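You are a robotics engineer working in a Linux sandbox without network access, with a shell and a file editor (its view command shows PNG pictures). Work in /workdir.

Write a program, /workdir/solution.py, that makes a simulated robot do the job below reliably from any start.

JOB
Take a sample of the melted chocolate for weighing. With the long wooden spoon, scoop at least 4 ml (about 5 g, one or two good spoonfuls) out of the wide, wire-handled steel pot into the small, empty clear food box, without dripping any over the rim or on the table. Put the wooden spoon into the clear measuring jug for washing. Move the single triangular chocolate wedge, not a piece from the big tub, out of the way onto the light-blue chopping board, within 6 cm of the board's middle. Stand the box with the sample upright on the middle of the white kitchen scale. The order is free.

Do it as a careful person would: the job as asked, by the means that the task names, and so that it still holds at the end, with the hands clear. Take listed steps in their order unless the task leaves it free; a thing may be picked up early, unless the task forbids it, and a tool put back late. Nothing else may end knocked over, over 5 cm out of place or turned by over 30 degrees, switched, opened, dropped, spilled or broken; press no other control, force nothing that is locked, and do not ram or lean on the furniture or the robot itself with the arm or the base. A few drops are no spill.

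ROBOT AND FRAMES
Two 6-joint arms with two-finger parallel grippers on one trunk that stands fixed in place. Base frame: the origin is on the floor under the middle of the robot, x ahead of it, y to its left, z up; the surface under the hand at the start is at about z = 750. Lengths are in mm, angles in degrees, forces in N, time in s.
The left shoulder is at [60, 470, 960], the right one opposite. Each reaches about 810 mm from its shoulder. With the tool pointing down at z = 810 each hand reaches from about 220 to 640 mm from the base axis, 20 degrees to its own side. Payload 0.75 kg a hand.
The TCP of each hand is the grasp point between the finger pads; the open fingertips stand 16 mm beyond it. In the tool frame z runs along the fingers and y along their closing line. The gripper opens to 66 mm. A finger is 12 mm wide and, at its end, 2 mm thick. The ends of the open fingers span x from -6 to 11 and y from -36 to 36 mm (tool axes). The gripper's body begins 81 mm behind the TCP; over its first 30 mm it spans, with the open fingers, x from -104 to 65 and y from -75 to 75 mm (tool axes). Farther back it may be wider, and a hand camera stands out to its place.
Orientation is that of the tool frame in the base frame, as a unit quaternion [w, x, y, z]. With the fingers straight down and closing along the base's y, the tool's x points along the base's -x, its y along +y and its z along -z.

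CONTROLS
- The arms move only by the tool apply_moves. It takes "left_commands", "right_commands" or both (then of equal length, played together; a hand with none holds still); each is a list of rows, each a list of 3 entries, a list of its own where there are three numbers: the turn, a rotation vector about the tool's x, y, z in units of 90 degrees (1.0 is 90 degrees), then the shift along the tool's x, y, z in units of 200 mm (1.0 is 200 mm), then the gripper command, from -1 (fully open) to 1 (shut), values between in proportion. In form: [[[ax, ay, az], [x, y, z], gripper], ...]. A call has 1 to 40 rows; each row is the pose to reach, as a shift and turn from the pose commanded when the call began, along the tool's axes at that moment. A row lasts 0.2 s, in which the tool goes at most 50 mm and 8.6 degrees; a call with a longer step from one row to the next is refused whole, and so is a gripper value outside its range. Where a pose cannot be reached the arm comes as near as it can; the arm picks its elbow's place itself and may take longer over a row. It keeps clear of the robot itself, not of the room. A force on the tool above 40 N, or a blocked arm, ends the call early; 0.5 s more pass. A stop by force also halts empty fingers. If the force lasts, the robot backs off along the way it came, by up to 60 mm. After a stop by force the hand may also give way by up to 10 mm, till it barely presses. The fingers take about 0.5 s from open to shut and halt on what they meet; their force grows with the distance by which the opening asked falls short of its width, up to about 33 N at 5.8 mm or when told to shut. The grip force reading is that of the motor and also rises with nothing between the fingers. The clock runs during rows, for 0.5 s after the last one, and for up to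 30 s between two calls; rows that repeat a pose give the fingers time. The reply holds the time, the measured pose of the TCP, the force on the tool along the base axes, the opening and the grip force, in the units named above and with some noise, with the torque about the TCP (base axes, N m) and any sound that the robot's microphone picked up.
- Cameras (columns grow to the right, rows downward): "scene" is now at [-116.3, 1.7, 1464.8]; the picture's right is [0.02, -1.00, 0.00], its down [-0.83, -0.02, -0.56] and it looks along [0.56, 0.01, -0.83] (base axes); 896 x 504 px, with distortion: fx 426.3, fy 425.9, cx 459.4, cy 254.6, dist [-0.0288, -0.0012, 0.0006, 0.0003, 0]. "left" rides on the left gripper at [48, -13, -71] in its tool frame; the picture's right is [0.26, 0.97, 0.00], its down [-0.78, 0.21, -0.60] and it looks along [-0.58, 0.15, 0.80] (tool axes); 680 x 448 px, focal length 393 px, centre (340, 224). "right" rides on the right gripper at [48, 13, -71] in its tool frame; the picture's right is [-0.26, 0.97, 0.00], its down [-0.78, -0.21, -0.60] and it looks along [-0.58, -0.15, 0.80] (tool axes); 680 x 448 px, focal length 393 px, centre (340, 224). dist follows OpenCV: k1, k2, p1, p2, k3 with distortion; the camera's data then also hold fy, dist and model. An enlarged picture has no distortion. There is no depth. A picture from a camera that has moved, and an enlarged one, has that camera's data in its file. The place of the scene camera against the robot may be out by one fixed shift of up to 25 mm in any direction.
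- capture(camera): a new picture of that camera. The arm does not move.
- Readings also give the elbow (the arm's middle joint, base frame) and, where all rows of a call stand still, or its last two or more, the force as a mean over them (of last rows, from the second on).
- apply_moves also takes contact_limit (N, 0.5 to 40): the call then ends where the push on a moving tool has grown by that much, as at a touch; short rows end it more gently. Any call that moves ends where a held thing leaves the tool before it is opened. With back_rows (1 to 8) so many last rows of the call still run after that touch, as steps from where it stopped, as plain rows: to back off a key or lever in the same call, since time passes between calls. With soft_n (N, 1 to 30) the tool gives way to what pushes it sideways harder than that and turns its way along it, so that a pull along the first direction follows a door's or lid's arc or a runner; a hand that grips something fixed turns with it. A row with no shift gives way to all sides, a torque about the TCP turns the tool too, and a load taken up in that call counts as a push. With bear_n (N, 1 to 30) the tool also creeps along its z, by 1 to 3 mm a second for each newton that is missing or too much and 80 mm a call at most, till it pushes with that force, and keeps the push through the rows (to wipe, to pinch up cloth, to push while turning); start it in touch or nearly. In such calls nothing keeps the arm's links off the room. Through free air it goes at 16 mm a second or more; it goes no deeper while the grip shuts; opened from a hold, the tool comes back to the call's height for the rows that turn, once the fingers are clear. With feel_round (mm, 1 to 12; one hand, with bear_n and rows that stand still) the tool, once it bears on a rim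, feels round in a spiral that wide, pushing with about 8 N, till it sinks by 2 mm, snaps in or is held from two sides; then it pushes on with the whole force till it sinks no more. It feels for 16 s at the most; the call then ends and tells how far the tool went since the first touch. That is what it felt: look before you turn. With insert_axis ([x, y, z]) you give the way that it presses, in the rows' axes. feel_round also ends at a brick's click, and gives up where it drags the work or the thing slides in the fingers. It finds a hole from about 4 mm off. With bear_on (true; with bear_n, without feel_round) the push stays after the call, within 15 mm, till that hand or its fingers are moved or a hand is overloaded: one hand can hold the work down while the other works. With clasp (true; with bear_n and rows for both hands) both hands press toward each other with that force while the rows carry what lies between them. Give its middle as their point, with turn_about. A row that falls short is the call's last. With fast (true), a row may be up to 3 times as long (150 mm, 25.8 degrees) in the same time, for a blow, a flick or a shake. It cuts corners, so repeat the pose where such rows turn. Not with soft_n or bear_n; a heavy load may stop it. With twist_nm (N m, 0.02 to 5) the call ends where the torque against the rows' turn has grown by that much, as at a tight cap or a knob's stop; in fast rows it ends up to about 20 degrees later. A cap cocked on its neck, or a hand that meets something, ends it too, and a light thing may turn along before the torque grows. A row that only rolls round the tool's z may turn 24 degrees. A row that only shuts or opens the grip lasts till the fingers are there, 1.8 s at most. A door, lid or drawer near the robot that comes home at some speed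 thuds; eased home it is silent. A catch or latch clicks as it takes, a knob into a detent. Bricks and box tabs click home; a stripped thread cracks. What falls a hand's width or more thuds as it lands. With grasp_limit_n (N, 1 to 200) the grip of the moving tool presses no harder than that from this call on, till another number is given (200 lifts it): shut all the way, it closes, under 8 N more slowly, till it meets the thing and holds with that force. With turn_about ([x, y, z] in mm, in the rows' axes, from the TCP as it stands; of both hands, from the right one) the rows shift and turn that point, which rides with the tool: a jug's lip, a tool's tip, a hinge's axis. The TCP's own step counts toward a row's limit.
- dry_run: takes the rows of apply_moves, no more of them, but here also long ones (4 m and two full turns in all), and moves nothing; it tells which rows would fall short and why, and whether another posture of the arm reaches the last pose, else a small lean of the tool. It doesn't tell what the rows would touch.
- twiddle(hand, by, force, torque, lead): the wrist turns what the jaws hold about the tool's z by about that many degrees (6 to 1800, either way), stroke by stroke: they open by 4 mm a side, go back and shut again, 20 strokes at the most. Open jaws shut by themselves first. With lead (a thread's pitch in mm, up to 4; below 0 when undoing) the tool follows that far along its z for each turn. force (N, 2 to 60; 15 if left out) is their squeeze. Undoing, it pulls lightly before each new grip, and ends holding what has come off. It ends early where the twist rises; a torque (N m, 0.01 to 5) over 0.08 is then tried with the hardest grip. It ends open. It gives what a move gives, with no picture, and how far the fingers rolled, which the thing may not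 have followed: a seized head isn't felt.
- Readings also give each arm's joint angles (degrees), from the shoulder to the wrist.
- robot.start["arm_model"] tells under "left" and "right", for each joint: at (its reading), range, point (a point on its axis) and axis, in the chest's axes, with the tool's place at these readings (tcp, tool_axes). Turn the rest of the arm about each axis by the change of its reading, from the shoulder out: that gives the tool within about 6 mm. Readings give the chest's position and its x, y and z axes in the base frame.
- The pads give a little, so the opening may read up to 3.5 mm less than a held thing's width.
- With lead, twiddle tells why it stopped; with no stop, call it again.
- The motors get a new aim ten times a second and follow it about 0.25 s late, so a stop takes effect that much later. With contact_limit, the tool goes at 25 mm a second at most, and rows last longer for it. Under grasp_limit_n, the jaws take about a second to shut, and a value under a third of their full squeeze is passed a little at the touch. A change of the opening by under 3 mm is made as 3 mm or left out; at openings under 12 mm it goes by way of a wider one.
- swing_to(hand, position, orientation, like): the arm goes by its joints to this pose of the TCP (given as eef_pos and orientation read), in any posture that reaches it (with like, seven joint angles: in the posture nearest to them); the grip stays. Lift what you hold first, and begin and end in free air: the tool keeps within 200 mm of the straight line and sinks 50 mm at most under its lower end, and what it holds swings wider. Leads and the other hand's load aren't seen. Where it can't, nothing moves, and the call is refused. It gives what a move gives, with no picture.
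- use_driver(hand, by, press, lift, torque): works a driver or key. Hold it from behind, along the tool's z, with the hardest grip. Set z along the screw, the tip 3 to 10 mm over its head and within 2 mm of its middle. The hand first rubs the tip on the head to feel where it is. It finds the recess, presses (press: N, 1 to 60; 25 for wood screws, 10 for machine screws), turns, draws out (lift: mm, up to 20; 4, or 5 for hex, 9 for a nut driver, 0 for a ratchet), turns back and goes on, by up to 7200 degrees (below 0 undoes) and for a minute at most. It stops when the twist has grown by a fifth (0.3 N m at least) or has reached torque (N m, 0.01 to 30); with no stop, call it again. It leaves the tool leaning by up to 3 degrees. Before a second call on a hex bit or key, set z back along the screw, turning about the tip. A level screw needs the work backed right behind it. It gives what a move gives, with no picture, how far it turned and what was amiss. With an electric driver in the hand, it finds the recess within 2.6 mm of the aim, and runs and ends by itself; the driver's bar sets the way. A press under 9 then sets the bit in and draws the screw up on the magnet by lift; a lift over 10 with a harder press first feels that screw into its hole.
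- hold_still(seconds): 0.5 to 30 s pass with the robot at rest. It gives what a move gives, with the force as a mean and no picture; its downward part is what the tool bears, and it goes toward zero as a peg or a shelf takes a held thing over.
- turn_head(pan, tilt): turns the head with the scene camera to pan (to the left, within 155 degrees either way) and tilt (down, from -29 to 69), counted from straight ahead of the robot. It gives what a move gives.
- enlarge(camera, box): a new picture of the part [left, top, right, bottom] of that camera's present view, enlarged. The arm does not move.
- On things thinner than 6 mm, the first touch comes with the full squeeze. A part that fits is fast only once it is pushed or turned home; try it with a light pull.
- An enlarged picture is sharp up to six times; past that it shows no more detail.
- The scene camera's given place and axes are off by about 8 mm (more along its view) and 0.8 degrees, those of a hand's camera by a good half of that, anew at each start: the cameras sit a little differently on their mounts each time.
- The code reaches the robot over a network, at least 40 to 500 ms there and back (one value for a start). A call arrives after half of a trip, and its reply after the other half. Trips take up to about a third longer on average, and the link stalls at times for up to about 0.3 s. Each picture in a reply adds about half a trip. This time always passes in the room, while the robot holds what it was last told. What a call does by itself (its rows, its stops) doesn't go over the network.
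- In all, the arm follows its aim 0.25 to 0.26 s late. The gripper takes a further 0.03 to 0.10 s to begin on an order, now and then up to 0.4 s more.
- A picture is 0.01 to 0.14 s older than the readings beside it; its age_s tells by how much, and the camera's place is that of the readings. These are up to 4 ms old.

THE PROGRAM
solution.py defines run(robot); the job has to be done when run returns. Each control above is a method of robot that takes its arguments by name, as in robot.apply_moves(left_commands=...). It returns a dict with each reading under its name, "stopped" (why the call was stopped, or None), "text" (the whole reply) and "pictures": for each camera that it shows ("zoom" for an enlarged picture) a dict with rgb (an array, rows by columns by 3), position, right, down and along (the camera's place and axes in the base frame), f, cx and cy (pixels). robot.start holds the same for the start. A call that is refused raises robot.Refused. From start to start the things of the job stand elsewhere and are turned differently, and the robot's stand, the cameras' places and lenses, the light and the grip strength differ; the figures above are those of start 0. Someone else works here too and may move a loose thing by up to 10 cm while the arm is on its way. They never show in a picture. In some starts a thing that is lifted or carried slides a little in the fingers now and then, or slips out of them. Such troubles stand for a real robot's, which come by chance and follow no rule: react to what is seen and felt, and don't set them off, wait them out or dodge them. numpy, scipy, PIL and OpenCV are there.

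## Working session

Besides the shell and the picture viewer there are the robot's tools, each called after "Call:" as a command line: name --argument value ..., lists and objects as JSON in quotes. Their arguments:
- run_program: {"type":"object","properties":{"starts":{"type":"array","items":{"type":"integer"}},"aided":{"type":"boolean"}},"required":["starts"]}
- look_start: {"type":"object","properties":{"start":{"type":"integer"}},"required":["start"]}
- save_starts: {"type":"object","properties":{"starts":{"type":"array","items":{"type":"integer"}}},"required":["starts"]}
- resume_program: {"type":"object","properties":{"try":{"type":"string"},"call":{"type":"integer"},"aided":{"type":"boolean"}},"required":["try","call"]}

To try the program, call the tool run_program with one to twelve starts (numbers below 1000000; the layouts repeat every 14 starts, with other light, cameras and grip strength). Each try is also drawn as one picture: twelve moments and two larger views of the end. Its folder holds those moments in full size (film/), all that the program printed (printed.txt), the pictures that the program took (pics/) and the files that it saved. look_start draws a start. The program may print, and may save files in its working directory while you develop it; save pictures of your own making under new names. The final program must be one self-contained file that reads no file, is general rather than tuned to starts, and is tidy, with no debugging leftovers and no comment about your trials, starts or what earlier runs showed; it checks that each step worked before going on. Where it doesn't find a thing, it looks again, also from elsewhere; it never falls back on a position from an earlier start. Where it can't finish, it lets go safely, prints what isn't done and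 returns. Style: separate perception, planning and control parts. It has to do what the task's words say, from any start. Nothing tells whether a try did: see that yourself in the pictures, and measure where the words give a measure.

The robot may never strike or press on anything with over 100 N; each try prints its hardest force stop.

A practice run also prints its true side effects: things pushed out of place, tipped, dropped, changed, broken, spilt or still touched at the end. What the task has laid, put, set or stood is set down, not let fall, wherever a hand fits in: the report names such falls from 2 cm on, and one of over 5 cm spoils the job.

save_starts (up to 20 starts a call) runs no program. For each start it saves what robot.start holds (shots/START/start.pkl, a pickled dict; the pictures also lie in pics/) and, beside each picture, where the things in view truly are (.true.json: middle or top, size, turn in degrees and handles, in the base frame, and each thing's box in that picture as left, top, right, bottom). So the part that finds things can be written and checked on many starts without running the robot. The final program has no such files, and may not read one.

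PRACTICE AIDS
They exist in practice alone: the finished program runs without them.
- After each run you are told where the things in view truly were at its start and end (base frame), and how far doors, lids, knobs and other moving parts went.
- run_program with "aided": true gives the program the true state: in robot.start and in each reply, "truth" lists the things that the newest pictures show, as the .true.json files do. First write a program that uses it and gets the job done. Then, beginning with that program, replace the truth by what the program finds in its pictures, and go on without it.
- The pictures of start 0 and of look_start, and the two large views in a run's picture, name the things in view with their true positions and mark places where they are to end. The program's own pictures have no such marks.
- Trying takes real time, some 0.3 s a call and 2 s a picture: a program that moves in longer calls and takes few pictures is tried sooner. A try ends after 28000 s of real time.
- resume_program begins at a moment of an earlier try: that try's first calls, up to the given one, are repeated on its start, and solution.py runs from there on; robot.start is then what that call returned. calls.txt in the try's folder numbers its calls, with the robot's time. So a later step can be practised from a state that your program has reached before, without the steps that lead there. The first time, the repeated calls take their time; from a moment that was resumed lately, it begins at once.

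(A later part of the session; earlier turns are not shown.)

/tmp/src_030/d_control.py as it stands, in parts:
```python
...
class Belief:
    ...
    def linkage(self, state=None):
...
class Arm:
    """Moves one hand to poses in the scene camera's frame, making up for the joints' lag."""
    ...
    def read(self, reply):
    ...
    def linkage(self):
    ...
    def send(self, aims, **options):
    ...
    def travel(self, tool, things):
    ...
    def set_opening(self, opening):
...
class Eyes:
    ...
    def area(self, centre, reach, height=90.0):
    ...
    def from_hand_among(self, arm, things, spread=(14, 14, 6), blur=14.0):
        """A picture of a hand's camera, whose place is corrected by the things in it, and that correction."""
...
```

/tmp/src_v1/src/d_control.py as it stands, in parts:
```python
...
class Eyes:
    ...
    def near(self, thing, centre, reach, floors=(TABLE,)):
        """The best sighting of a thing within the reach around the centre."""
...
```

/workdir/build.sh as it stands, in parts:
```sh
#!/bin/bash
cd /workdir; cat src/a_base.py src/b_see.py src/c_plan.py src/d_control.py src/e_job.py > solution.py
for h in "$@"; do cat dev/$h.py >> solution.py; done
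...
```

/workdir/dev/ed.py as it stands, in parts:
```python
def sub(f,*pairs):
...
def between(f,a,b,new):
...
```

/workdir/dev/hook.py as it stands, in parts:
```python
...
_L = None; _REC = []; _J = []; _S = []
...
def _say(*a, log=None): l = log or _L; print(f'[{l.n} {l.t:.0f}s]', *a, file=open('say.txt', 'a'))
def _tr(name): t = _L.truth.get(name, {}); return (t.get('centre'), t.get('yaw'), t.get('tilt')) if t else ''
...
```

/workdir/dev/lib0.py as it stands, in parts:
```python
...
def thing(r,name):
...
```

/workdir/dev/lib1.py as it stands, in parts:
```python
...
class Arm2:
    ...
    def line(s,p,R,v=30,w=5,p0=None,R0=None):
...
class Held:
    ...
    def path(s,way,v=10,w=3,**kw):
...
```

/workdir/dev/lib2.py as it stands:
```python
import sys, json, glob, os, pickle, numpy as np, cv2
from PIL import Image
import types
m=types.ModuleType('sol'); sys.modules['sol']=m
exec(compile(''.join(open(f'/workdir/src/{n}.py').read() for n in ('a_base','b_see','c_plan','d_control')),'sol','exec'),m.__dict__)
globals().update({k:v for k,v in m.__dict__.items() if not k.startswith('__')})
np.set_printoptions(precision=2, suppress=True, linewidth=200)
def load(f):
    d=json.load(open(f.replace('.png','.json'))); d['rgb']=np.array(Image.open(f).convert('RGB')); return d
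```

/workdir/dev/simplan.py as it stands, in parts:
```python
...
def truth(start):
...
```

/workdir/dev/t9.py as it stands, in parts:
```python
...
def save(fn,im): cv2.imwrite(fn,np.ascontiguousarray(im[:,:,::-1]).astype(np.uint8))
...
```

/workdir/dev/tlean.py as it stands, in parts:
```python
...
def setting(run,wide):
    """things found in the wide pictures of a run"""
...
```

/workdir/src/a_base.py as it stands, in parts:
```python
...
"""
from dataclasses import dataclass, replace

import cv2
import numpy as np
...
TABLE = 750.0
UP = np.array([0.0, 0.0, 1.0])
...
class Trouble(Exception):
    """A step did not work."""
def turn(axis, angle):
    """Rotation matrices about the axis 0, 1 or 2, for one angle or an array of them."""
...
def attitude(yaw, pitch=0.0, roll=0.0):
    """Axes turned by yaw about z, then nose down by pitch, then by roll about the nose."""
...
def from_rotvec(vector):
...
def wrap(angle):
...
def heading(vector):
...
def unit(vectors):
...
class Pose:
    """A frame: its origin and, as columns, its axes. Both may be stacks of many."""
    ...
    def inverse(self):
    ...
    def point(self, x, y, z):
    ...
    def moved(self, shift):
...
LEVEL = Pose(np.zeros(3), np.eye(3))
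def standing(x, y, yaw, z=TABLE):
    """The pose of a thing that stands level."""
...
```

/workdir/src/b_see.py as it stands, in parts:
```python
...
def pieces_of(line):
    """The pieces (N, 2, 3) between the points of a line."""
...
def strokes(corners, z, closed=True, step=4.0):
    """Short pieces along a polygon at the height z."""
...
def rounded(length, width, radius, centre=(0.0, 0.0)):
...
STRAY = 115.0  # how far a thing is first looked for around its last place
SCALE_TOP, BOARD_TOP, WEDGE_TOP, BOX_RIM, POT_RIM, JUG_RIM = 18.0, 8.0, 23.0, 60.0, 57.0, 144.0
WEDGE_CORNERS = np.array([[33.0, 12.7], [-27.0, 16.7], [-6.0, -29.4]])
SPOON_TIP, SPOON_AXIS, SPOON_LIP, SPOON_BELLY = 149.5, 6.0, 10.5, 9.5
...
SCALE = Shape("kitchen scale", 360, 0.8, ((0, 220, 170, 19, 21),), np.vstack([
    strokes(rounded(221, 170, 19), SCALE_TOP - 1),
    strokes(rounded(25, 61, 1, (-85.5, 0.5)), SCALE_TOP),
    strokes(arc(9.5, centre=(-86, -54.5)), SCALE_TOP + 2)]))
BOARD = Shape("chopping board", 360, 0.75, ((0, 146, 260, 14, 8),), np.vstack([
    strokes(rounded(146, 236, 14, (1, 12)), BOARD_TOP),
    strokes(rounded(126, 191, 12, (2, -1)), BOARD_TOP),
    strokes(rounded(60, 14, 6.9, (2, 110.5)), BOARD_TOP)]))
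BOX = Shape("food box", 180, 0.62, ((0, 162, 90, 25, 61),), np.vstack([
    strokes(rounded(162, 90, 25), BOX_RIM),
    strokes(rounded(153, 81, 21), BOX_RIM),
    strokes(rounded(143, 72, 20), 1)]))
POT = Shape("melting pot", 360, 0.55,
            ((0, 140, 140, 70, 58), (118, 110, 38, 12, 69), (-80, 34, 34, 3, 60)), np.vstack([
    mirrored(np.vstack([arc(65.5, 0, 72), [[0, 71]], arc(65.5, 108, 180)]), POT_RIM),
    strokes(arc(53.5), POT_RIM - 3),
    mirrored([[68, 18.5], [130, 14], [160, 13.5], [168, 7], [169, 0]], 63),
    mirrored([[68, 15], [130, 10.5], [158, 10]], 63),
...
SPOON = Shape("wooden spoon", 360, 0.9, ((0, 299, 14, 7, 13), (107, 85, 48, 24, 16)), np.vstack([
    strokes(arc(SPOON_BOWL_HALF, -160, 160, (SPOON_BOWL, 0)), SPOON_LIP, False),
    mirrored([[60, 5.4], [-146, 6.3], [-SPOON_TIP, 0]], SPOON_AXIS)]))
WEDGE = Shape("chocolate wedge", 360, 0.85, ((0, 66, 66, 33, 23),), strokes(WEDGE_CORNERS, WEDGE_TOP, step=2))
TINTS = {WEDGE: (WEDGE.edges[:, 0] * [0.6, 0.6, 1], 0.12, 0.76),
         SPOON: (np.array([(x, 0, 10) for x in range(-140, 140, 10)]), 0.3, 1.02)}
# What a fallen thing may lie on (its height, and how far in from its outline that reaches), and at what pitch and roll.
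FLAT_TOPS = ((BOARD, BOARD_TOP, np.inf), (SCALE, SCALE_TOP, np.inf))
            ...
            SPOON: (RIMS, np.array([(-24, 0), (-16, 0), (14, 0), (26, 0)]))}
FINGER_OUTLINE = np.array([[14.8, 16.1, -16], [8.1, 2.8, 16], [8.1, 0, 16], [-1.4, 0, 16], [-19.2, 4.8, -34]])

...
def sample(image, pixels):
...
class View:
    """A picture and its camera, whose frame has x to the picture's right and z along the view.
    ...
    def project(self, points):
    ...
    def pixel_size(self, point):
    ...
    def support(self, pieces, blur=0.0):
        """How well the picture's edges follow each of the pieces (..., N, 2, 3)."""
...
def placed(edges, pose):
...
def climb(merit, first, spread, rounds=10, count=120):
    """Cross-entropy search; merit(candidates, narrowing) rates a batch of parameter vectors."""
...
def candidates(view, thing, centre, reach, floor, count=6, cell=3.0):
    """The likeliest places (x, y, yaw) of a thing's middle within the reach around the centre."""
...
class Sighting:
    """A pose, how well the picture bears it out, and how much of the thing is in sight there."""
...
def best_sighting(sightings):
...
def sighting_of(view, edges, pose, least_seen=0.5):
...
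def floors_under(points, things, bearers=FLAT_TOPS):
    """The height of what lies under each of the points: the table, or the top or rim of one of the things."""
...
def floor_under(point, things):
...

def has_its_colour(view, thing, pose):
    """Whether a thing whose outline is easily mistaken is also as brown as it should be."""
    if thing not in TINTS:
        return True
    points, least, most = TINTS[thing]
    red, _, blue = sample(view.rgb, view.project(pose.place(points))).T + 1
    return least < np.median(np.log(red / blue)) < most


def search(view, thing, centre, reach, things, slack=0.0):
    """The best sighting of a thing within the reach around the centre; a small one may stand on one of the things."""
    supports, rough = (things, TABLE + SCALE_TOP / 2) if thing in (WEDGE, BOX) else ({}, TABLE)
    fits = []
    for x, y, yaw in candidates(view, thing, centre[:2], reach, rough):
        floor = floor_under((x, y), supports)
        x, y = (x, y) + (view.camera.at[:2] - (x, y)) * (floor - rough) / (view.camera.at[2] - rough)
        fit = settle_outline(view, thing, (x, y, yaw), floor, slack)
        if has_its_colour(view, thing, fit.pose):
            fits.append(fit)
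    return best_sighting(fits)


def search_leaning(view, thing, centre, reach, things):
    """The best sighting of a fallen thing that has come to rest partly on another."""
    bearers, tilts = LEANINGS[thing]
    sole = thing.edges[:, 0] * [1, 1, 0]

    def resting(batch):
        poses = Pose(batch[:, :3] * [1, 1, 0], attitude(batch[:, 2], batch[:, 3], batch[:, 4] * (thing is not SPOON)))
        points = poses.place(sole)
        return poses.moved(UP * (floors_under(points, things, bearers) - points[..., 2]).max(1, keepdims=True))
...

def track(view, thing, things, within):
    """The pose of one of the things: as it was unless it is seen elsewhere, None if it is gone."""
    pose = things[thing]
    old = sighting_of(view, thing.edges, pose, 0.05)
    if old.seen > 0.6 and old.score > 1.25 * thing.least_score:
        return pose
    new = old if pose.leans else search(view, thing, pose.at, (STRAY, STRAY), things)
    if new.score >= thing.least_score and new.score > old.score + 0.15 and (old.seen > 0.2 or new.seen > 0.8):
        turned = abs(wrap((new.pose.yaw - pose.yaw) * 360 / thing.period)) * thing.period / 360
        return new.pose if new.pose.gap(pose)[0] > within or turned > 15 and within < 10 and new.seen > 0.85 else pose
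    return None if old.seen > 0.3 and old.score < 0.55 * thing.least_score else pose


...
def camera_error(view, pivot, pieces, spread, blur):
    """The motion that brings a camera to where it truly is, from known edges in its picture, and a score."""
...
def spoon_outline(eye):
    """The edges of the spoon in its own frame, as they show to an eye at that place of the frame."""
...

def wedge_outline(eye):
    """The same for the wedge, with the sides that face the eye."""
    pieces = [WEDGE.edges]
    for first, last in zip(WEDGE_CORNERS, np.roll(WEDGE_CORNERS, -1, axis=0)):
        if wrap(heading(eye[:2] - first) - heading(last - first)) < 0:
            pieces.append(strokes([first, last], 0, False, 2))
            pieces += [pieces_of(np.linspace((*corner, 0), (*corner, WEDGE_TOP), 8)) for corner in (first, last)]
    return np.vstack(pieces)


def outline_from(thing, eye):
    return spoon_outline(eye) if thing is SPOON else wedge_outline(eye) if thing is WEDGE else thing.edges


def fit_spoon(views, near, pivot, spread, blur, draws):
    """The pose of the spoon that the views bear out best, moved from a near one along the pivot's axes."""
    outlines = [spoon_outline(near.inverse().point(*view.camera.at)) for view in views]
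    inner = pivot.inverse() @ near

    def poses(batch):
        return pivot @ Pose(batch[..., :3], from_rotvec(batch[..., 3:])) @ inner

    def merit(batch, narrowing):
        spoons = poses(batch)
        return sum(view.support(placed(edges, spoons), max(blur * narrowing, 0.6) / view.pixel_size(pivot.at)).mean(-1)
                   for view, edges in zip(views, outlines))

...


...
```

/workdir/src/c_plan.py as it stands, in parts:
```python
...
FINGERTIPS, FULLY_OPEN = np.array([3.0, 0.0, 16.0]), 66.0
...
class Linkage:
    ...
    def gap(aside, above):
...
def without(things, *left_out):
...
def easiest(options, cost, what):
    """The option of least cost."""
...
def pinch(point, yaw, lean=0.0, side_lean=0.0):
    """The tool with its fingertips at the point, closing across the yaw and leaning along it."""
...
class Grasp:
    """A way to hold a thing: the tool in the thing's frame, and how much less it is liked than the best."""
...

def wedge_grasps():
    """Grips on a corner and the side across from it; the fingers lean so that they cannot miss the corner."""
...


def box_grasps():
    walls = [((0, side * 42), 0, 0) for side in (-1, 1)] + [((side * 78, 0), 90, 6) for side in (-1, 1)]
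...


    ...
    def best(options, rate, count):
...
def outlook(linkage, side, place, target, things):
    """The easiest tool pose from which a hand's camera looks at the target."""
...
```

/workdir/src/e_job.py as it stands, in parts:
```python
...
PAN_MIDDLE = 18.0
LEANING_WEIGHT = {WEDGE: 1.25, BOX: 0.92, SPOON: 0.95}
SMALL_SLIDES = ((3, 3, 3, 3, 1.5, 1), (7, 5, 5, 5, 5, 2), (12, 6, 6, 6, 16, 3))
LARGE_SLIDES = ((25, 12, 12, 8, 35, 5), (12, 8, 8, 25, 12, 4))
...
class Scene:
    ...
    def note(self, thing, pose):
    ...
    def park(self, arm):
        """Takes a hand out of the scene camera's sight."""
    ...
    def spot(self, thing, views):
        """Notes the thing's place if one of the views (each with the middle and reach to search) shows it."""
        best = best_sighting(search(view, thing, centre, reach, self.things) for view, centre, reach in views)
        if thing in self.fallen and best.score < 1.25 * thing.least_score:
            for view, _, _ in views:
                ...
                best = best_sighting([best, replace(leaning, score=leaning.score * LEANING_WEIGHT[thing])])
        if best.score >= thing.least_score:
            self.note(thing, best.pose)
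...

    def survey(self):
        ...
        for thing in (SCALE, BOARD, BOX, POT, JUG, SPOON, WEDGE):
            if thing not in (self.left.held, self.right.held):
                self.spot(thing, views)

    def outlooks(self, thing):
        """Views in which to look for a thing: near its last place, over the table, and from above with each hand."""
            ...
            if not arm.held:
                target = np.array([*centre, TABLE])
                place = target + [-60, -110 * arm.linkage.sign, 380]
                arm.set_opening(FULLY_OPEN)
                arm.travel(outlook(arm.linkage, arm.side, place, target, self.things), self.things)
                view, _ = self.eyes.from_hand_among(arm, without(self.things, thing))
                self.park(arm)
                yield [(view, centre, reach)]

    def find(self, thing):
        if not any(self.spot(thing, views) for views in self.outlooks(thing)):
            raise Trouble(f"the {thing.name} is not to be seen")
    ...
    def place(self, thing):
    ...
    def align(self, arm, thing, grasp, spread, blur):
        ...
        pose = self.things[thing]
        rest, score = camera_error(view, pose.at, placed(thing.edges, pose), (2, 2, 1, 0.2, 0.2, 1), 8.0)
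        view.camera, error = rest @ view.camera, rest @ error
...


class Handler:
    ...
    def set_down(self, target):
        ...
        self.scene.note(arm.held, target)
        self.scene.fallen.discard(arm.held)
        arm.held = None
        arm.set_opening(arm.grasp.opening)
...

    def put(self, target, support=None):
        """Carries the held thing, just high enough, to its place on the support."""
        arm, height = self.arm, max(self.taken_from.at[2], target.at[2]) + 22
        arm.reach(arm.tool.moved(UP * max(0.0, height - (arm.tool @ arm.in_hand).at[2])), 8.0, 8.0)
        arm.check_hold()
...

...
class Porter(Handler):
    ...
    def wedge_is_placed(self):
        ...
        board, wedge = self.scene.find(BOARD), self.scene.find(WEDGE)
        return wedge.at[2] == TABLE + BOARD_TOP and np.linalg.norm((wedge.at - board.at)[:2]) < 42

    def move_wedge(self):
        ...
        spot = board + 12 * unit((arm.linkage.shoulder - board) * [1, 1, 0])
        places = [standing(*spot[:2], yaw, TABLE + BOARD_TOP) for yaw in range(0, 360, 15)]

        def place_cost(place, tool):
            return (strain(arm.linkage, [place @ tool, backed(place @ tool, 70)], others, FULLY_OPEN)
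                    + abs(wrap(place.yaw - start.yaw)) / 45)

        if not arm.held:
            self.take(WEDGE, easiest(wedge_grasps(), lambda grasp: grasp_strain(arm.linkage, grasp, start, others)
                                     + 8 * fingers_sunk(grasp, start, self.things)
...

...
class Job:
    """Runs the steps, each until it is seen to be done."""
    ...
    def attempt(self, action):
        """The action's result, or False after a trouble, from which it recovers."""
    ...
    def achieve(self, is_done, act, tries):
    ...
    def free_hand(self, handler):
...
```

View /tmp/m.png

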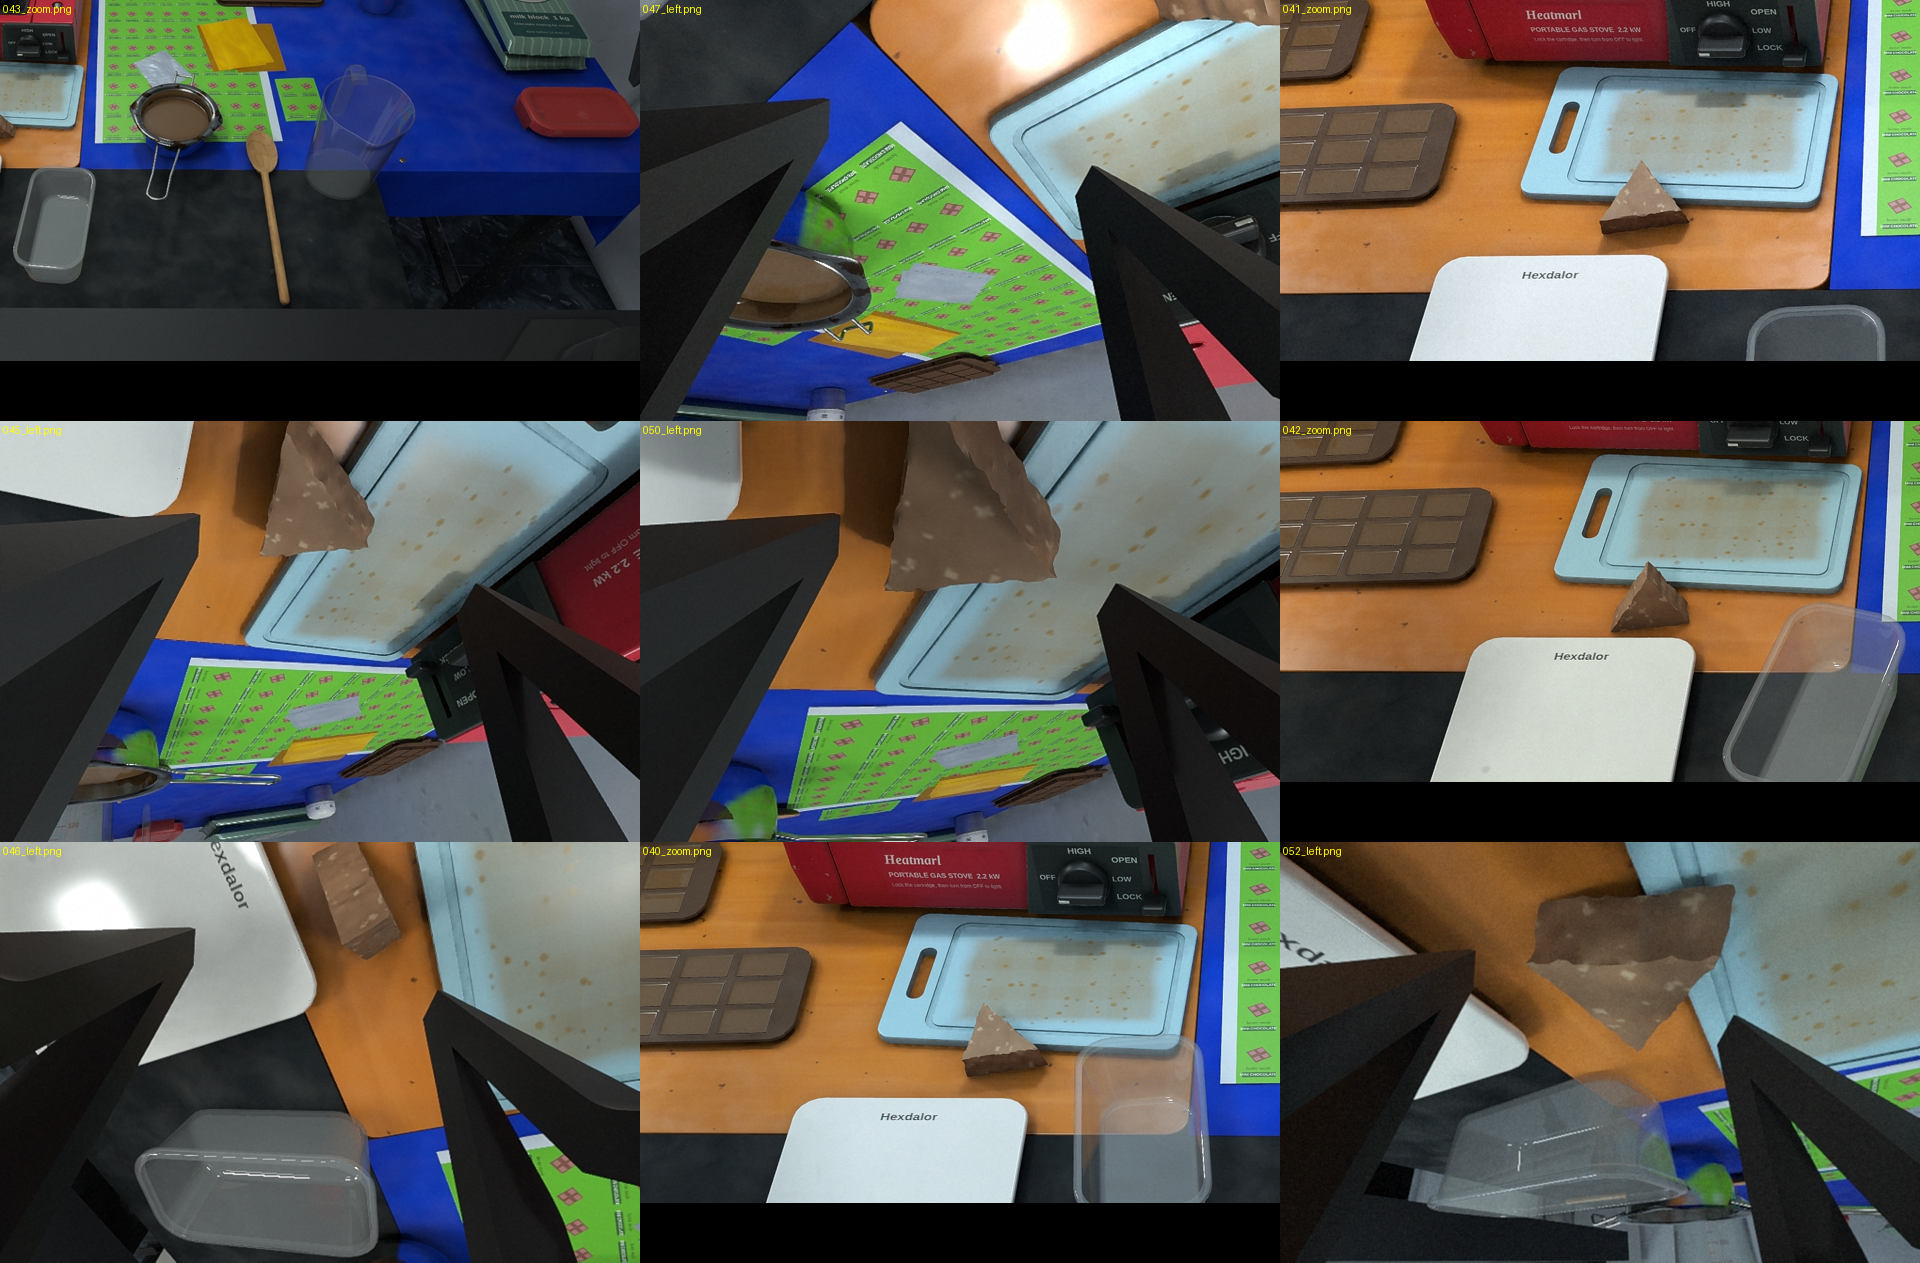

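```bash
cd /workdir; export OMP_NUM_THREADS=1; cat > /tmp/t.py <<'E'
exec(open('/workdir/dev/lib2.py').read())
def ch(rgb): r,g,b=np.log(np.moveaxis(rgb.astype(float),-1,0)+4); return r-g,r-b,g-b
for run in sorted(glob.glob('/workdir/runs/030_start*')+glob.glob('/workdir/runs/029_start*')):
    v=View(load(run+'/pics/008_zoom.png')); things={}
    for th in (SCALE,BOARD,WEDGE): things[th]=search(v,th,(450,200),(260,220),things).pose
    def at(p,pts): return ' '.join(f'{np.median(c):5.2f}' for c in ch(sample(v.rgb,v.project(p.place(pts)))))
    g=np.array([(x,y,0) for x in range(-8,9,2) for y in range(-8,9,2)],float)
    side=np.array([(-16+0*y,y*.8-6,z) for y in range(-8,9,2) for z in range(6,16,2)],float)
    lefts=sorted(glob.glob(run+'/pics/0[12]*_left.png')); im=np.array(Image.open(lefts[min(2,len(lefts)-1)]).convert('RGB'))[120:160,330:370]
    print(run[-7:],'top',at(things[WEDGE],g+[0,0,23]),'|side',at(things[WEDGE],side),'|stain',at(things[BOARD],g*3+[0,-10,8]),'|mat',at(things[BOARD],g+[-90,120,0]),'|scale',at(things[SCALE],g+[-40,50,18]),'|hand',' '.join(f'{np.median(c):5.2f}' for c in ch(im)))
E
python3 /tmp/t.py
```

```text
start29 top  0.15  0.33  0.17 |side  0.15  0.33  0.18 |stain -0.06  0.01  0.06 |mat  0.41  1.13  0.72 |scale -0.06 -0.08 -0.02 |hand  0.11  0.22  0.12
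start36 top  0.11  0.32  0.21 |side  0.13  0.37  0.24 |stain -0.09  0.01  0.10 |mat  0.37  1.15  0.79 |scale -0.10 -0.08  0.02 |hand  0.18  0.45  0.26
start37 top  0.12  0.28  0.16 |side  0.11  0.27  0.15 |stain -0.09 -0.03  0.06 |mat  0.37  1.08  0.71 |scale -0.10 -0.13 -0.03 |hand  0.13  0.26  0.14
start38 top  0.18  0.41  0.23 |side  0.19  0.45  0.26 |stain -0.03  0.09  0.12 |mat  0.43  1.24  0.80 |scale -0.03 -0.00  0.03 |hand  0.17  0.35  0.18
start40 top  0.14  0.33  0.20 |side  0.15  0.36  0.21 |stain -0.07  0.02  0.09 |mat  0.39  1.13  0.74 |scale -0.08 -0.07  0.01 |hand  0.14  0.30  0.16
start41 top  0.15  0.32  0.17 |side  0.16  0.35  0.19 |stain -0.08 -0.03  0.05 |mat  0.40  1.11  0.72 |scale -0.27 -0.36 -0.10 |hand  0.20  0.39  0.19
start47 top  0.16  0.38  0.21 |side  0.17  0.41  0.24 |stain -0.04  0.06  0.11 |mat  0.43  1.21  0.79 |scale -0.05 -0.03  0.02 |hand  0.14  0.33  0.18Traceback (most recent call last):
  File "/tmp/t.py", line 4, in <module>
    v=View(load(run+'/pics/008_zoom.png')); things={}
           ~~~~^^^^^^^^^^^^^^^^^^^^^^^^^^
  File "<string>", line 9, in load
FileNotFoundError: [Errno 2] No such file or directory: '/workdir/runs/029_start48/pics/008_zoom.json'
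```

```bash
cd /workdir; export OMP_NUM_THREADS=1; cat > /tmp/e4.py <<'E'
exec(open('/workdir/dev/ed.py').read())
between('src/b_see.py','def has_its_colour','def search(view','''def tinted(view, thing, points):
    """Which of the points look as brown as the thing should."""
    least, most = TINTS[thing][1:]
    red, _, blue = np.moveaxis(sample(view.rgb, view.project(points)) + 1, -1, 0)
    return (np.exp(least) * blue < red) & (red < np.exp(most) * blue)


def has_its_colour(view, thing, pose):
    """A second test for the things whose outline is easily mistaken."""
    return thing not in TINTS or tinted(view, thing, pose.place(TINTS[thing][0])).mean() > 0.5


''')
between('src/b_see.py','def search_leaning','def track(view','''def resting(thing, poses, things):
    """The poses raised or lowered till the thing bears on what is under it, and whether each bridges two heights."""
    points = poses.place(UNDERSIDES[thing])
    floors = floors_under(points, things, RIMS if thing is SPOON else FLAT_TOPS)
    return poses.moved(UP * (floors - points[..., 2]).max(-1, keepdims=True)), np.ptp(floors, axis=-1) > 0


def leaning_guesses(view, thing, centre):
    """Rough poses near the centre of the box or the spoon, which can only tilt a little."""
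    guesses = []
    for pitch, roll in LEANINGS[thing]:
        tilt = Pose(np.zeros(3), attitude(0, pitch, roll))
        floor = TABLE - tilt.place(UNDERSIDES[thing])[:, 2].min()
        tilted = replace(thing, period=360, edges=placed(thing.edges, tilt))
        guesses += [standing(*place, floor) @ tilt for place in candidates(view, tilted, centre[:2], (STRAY, STRAY), floor, 4)]
    return guesses


def tumbled_guesses(views, centre, things, count=4000):
    """Rough poses near the centre of the wedge in any posture, in which most of it looks brown in all the views."""
    def rating(poses):
        return sum(tinted(view, WEDGE, poses.place(UNDERSIDES[WEDGE])).mean(-1)
                   + view.support(placed(WEDGE_FRAME[::2], poses), 3.0 / view.pixel_size(centre)).mean(-1) for view in views)

    rng = np.random.default_rng(0)
    spots = np.array([centre[0], centre[1], TABLE + 18]) + rng.uniform(-STRAY, STRAY, (count, 1, 3)) * [1, 1, 0]
    brown = sum(tinted(view, WEDGE, spots + WEDGE_FRAME[::6, 0] * 0.7 - 8 * UP).mean(-1) for view in views)
    spots = spots[np.argsort(-brown)[:count // 60], 0]
    guesses = []
    for _ in range(10):
        axes = Rotation.from_quat(rng.normal(size=(count, 4))).as_matrix()
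        axes = axes[axes[:, 2, 2] > -0.3]
        poses, _ = resting(WEDGE, Pose(rng.choice(spots, len(axes)) - axes[..., 2] * WEDGE_TOP / 2, axes), things)
        guesses += list(poses[np.argsort(-rating(poses))[:3]])
    return guesses


def search_fallen(views, thing, centre, things):
    """The best sighting near the centre of a thing that has fallen, and may lie on its side or partly on another."""
    def fit(near):
        def poses(batch):
            spin = from_rotvec(batch[..., 2:] * [thing is not SPOON, 1, 1])
            return resting(thing, Pose(near.at + batch[..., :2] @ np.eye(3)[:2], near.axes @ spin), things)

        def merit(batch, narrowing):
            tried, _ = poses(batch)
            return sum(view.support(placed(edges, tried), 3.0 * narrowing / view.pixel_size(near.at)).mean(-1)
                       for view, edges in zip(views, outlines)) / len(views) - 0.01 * tried.at[:, 2]

        outlines = [outline_from(thing, near, view) for view in views]
        pose, bridges = poses(climb(merit, np.zeros(5), [4, 4, 6, 6, np.degrees(4 / thing.radius)], 12))
        score = np.mean([sighting_of(view, outline_from(thing, pose, view), pose).score for view in views])
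        stable = bridges or not pose.leans or thing is WEDGE and abs(pose.axes[2, 2]) < 0.2
        return Sighting(pose, score * (stable and has_its_colour(views[0], thing, pose)), 1.0)

    guesses = tumbled_guesses(views, centre, things) if thing is WEDGE else leaning_guesses(views[0], thing, centre)
    return fit(best_sighting(map(fit, guesses)).pose)


''')
between('src/b_see.py',"# What a fallen thing may lie on","FINGER_OUTLINE =","""# What a thing may lie on: its height, and how far in from its outline it reaches.
FLAT_TOPS = ((BOARD, BOARD_TOP, np.inf), (SCALE, SCALE_TOP, np.inf))
RIMS = ((POT, POT_RIM, 17.0), (BOX, BOX_RIM, 6.0))
WEDGE_FRAME = np.vstack([strokes(WEDGE_CORNERS, 0), strokes(WEDGE_CORNERS, WEDGE_TOP)]
                        + [pieces_of(np.linspace((*corner, 0), (*corner, WEDGE_TOP), 7)) for corner in WEDGE_CORNERS])
UNDERSIDES = {WEDGE: WEDGE_FRAME[:, 0], BOX: strokes(rounded(143, 72, 20), 0)[:, 0], SPOON: SPOON.edges[:, 0] * [1, 1, 0]}
LEANINGS = {BOX: ((0, 0), (0, 16), (0, -16), (8, 0), (-8, 0)), SPOON: ((0, 0), (-24, 0), (-16, 0), (14, 0), (26, 0))}
""")
between('src/b_see.py','def wedge_outline','def fit_spoon','''def wedge_outline(eye):
    """The same for the wedge: the edges of its faces that are turned to the eye."""
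    sides = [(first, heading(last - first)) for first, last in zip(WEDGE_CORNERS, np.roll(WEDGE_CORNERS, -1, axis=0))]
    normals = np.array([UP, -UP] + [turn(2, way)[:, 1] * -1 for _, way in sides])
    offsets = np.array([WEDGE_TOP, 0] + [normal[:2] @ first for normal, (first, _) in zip(normals[2:], sides)])
    on_face = WEDGE_FRAME.mean(1) @ normals.T > offsets - 0.5
    return WEDGE_FRAME[(on_face & (normals @ eye > offsets + 25)).any(1)]


def outline_from(thing, pose, view):
    """The edges of a thing that show in a view, whatever its posture."""
    eye = pose.inverse().point(*view.camera.at)
    return spoon_outline(eye) if thing is SPOON else wedge_outline(eye) if thing is WEDGE else thing.edges


''')
sub('src/b_see.py',("""    old = sighting_of(view, thing.edges, pose, 0.05)
""","""    old = sighting_of(view, outline_from(thing, pose, view) if pose.leans else thing.edges, pose, 0.05)
"""))
between('src/e_job.py',"        if thing in self.fallen and best.score","        if best.score >= thing.least_score:","")
sub('src/e_job.py',("LEANING_WEIGHT = {WEDGE: 1.25, BOX: 0.92, SPOON: 0.95}\n",""),
("            if thing not in (self.left.held, self.right.held):","            if thing not in (self.left.held, self.right.held, *self.fallen):"),
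("""                target = np.array([*centre, TABLE])
                place = target + [-60, -110 * arm.linkage.sign, 380]
                arm.set_opening(FULLY_OPEN)
                arm.travel(outlook(arm.linkage, arm.side, place, target, self.things), self.things)
                view, _ = self.eyes.from_hand_among(arm, without(self.things, thing))
                self.park(arm)
                yield [(view, centre, reach)]

    def find(self, thing):
        if not any(""","""                yield [(self.look_down(arm, thing, centre, 380), centre, reach)]

    def spot_fallen(self, thing):
        \"\"\"Looks for a thing where it fell. The wedge can tumble, so it is looked at from two sides.\"\"\"
        centre = self.last_seen[thing]
        views = [self.eyes.area(centre, [STRAY + 0.7 * thing.radius] * 2)]
        if thing is WEDGE and not self.left.held:
            views.append(self.look_down(self.left, thing, centre, 220))
        sighting = search_fallen(views, thing, centre, without(self.things, thing))
        found = sighting.pose.leans and sighting.score >= 0.75 * thing.least_score
        if found:
            self.note(thing, sighting.pose)
        return found

    def find(self, thing):
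        if thing in self.fallen and self.spot_fallen(thing):
            return self.things[thing]
        if not any("""),
("    def outlooks(self, thing):",'''    def look_down(self, arm, thing, centre, height):
        """The view of a hand's camera from that high up, in search of a thing."""
        target, others = np.array([centre[0], centre[1], TABLE]), without(self.things, thing)
        place = target + height * np.array([-0.15, -0.3 * arm.linkage.sign, 1])
        arm.set_opening(FULLY_OPEN)
        arm.travel(outlook(arm.linkage, arm.side, place, target, others), others)
        view, _ = self.eyes.from_hand_among(arm, others)
        self.park(arm)
        return view

    def outlooks(self, thing):'''),
("""        rest, score = camera_error(view, pose.at, placed(thing.edges, pose), (2""","""        edges = outline_from(thing, pose, view) if pose.leans else thing.edges
        rest, score = camera_error(view, pose.at, placed(edges, pose), (2"""),
("        return wedge.at[2] == TABLE + BOARD_TOP and np.linalg.norm((wedge.at - board.at)[:2]) < 42","        return np.linalg.norm((wedge.point(0, 0, WEDGE_TOP / 2) - board.at)[:2]) < 42"),
("""        places = [standing(*spot[:2], yaw, TABLE + BOARD_TOP) for yaw in range(0, 360, 15)]
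""","""        places = [standing(*spot[:2], yaw, TABLE + BOARD_TOP) @ wedge_posture(start) for yaw in range(0, 360, 15)]
"""),
("abs(wrap(place.yaw - start.yaw)) / 45)","place.gap(start)[1] / 45)"),
("easiest(wedge_grasps(), ","easiest(wedge_grasps(start), "),
("""        arm, height = self.arm, max(self.taken_from.at[2], target.at[2]) + 22
""","""        arm, height = self.arm, max(self.taken_from.at[2], target.at[2]) + (32 if self.taken_from.leans else 22)
"""),
("        self.scene.fallen.discard(arm.held)\n","        if not target.leans:\n            self.scene.fallen.discard(arm.held)\n"))
between('src/c_plan.py','def wedge_grasps():','def box_grasps','''def is_on_edge(wedge):
    return wedge.axes[2, 2] < 0.6


def wedge_posture(wedge):
    """How the wedge is to stand on a level place: flat, or on the side on which it stands now."""
    if not is_on_edge(wedge):
        return LEVEL
    sides = [Pose(np.zeros(3), turn(0, 90) @ turn(2, -heading(run))) for run in np.roll(WEDGE_CORNERS, -1, axis=0) - WEDGE_CORNERS]
    side = max(sides, key=lambda pose: pose.axes[2] @ wedge.axes[2])
    return side.moved([0, WEDGE_TOP / 2, -side.place(UNDERSIDES[WEDGE])[:, 2].min()])


def wedge_grasps(wedge):
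    """Grips on a corner and the side across from it; the fingers lean so that they cannot miss the corner.

    A wedge that stands on edge is taken by its faces.
    """
    if is_on_edge(wedge):
        posture = wedge_posture(wedge)
        return [Grasp(posture.inverse() @ pinch((0, 0, 9), yaw, lean), 56, (17, 30), False, abs(lean - 10) / 4)
                for yaw in (0, 180) for lean in (-20, -5, 10, 25)]
    grasps = []
    for k, dislike in ((2, 0), (1, 6), (0, 20)):
        corner, first, last = np.roll(WEDGE_CORNERS, -k, axis=0)
        along = unit(last - first)
        middle = (corner + first + along * ((corner - first) @ along)) / 2
        for way, lean, height in product((along, -along), (-28, -18, 18, 28), (6, 12)):
            tool = pinch((*(middle + way * (11 - height / 2) * np.tan(np.radians(lean))), height), heading(way), lean)
            grasps.append(Grasp(tool, FULLY_OPEN, (25, 60), False, dislike + abs(abs(lean) - 28) / 4 + (lean < 0) + 3 * (height - 6)))
    return grasps


''')
sub('src/a_base.py',("import dataclass, replace\n","import dataclass, replace\nfrom itertools import product\n"))
E
python3 /tmp/e4.py; ./build.sh
cat > dev/drops.py <<'E'

# ==== practice only: lets things fall at awkward places ====
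_rng = np.random.default_rng(int(_tm.time())); _left = {WEDGE: 4, BOX: 0, SPOON: 0}
_fol = Arm.follow
def _follow(s, tools):
    th = s.held
    if th and _left[th] and len(tools) > 3:
        things = _J[0].scene.things; ok = []
        for k, t in enumerate(tools):
            p = t @ s.in_hand; f = floors_under(p.place(UNDERSIDES[th] * [0.9, 0.9, 1]), things); c = floor_under(p.at, things)
            if th is SPOON: good = p.point(SPOON_TIP, 0, 0)[2] < TABLE + _DROP_Z and _J[0].sampler.wood > 1
            else: good = (f > c).mean() > 0.05 and np.linalg.norm((tools[0].at - tools[-1].at)[:2]) > 30
            if good: ok.append(k)
        if ok:
            k = int(_rng.choice(ok)); _left[th] -= 1; _fol(s, tools[:k + 1]); s.opening = min(66, s.width + 25); s.send([s.aim] * 3); s.opening = 66
            s.send([s.aim] * 3); s.send([s.aim]); _say('DROPPED', th.name); raise Trouble('dropped')
    _fol(s, tools)
Arm.follow = _follow; _DROP_Z = _rng.uniform(40, 100)
_sl = search_fallen
def search_fallen(vs, th, c, things):
    r = _sl(vs, th, c, things); P = lambda p: (p.at, p.axes)
    _say('fallen', th.name, round(r.score, 2), r.pose.point(0, 0, {WEDGE: 11, BOX: 30, SPOON: 8}[th]), round(r.pose.yaw), 'tilt', round(np.degrees(np.arccos(r.pose.axes[2, 2]))), _tr(th.name))
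    _pk.dump(dict(thing=th.name, centre=c, things={t.name: P(p) for t, p in things.items()}, truth=_L.truth.get(th.name), views=[dict(rgb=v.rgb.astype(np.uint8), cam=P(v.camera), focal=v.focal, centre=v.centre, clear=np.packbits(v.clear > 0.5)) for v in vs]), open(f'fallen_{_L.n:03d}.pkl', 'wb'))
    return r
E
cat > dev/onlywedge.py <<'E'

def _run(robot):
    job = Job(robot); job.attempt(job.scene.survey); p = job.porter
    for k in range(2):
        if not job.achieve(p.wedge_is_placed, p.move_wedge, 4): break
        _say('PLACED')
        if not _left[WEDGE] or k: break
        sc = job.scene; real = sc.place; sc.place = lambda t: real(SCALE).moved([30, 0, 10]) if t is BOARD else real(t)
        n = _left[WEDGE]; _left[WEDGE] = 0; globals()['BOARD_TOP'] = 18.0; job.attempt(p.move_wedge); globals()['BOARD_TOP'] = 8.0; sc.place = real; _left[WEDGE] = n
    job.free_hand(p)
E
cat > /tmp/t.py <<'E'
exec(open('/workdir/dev/tlean.py').read().split("def draw")[0])
def draw(v,thing,s,col,im):
    e=placed(outline_from(thing,s.pose,v),s.pose)
    for a,b in v.project(e.reshape(-1,3)).reshape(-1,2,2): cv2.line(im,tuple((a*16).astype(int).tolist()),tuple((b*16).astype(int).tolist()),col,1,cv2.LINE_AA,4)
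ims=[]
for run,wide,n,c,tr in (('030_start43',('008','010'),'038',(540,230),'24'),('031_start35',None,'042',(500,260),94),('031_start30',None,'041',(530,240),20),('031_start38',None,'041',(520,240),93),('031_start43',None,'040',(560,240),14)):
    run='/workdir/runs/'+run; z=sorted(os.path.basename(f)[:3] for f in glob.glob(run+'/pics/*zoom.png'))
    fix,things=setting(run,(z[0],z[2])); v=View(load(f'{run}/pics/{n}_zoom.png'),fix); t0=time.time()
    s=search_fallen([v],WEDGE,np.array([*c,780.]),things); print(tr,f'{s.score:.2f}',s.pose.point(0,0,11),round(s.pose.yaw),round(np.degrees(np.arccos(s.pose.axes[2,2]))),time.time()-t0)
    im=v.rgb.astype(np.uint8).copy(); draw(v,WEDGE,s,(0,255,0),im); p=np.array([*c,765.]); q=v.project(p).astype(int); r=int(60/v.pixel_size(p))
    ims.append(cv2.resize(cv2.copyMakeBorder(im,600,600,600,600,0)[q[1]+600-r:q[1]+600+r,q[0]+600-r:q[0]+600+r],(380,380),interpolation=cv2.INTER_CUBIC))
Image.fromarray(np.hstack(ims)).save('/tmp/m.png')
E
python3 /tmp/t.py
```

```text
24 0.58 [518.86 165.1  772.14] 13 99 2.5833964347839355
94 0.00 [509.87 258.93 767.7 ] 101 77 2.6024723052978516
20 0.00 [468.13 128.77 771.52] -116 31 2.6132068634033203
93 0.75 [508.35 224.59 769.9 ] 83 80 2.5215635299682617
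14 0.65 [538.14 159.13 774.97] 173 79 2.4631338119506836
```

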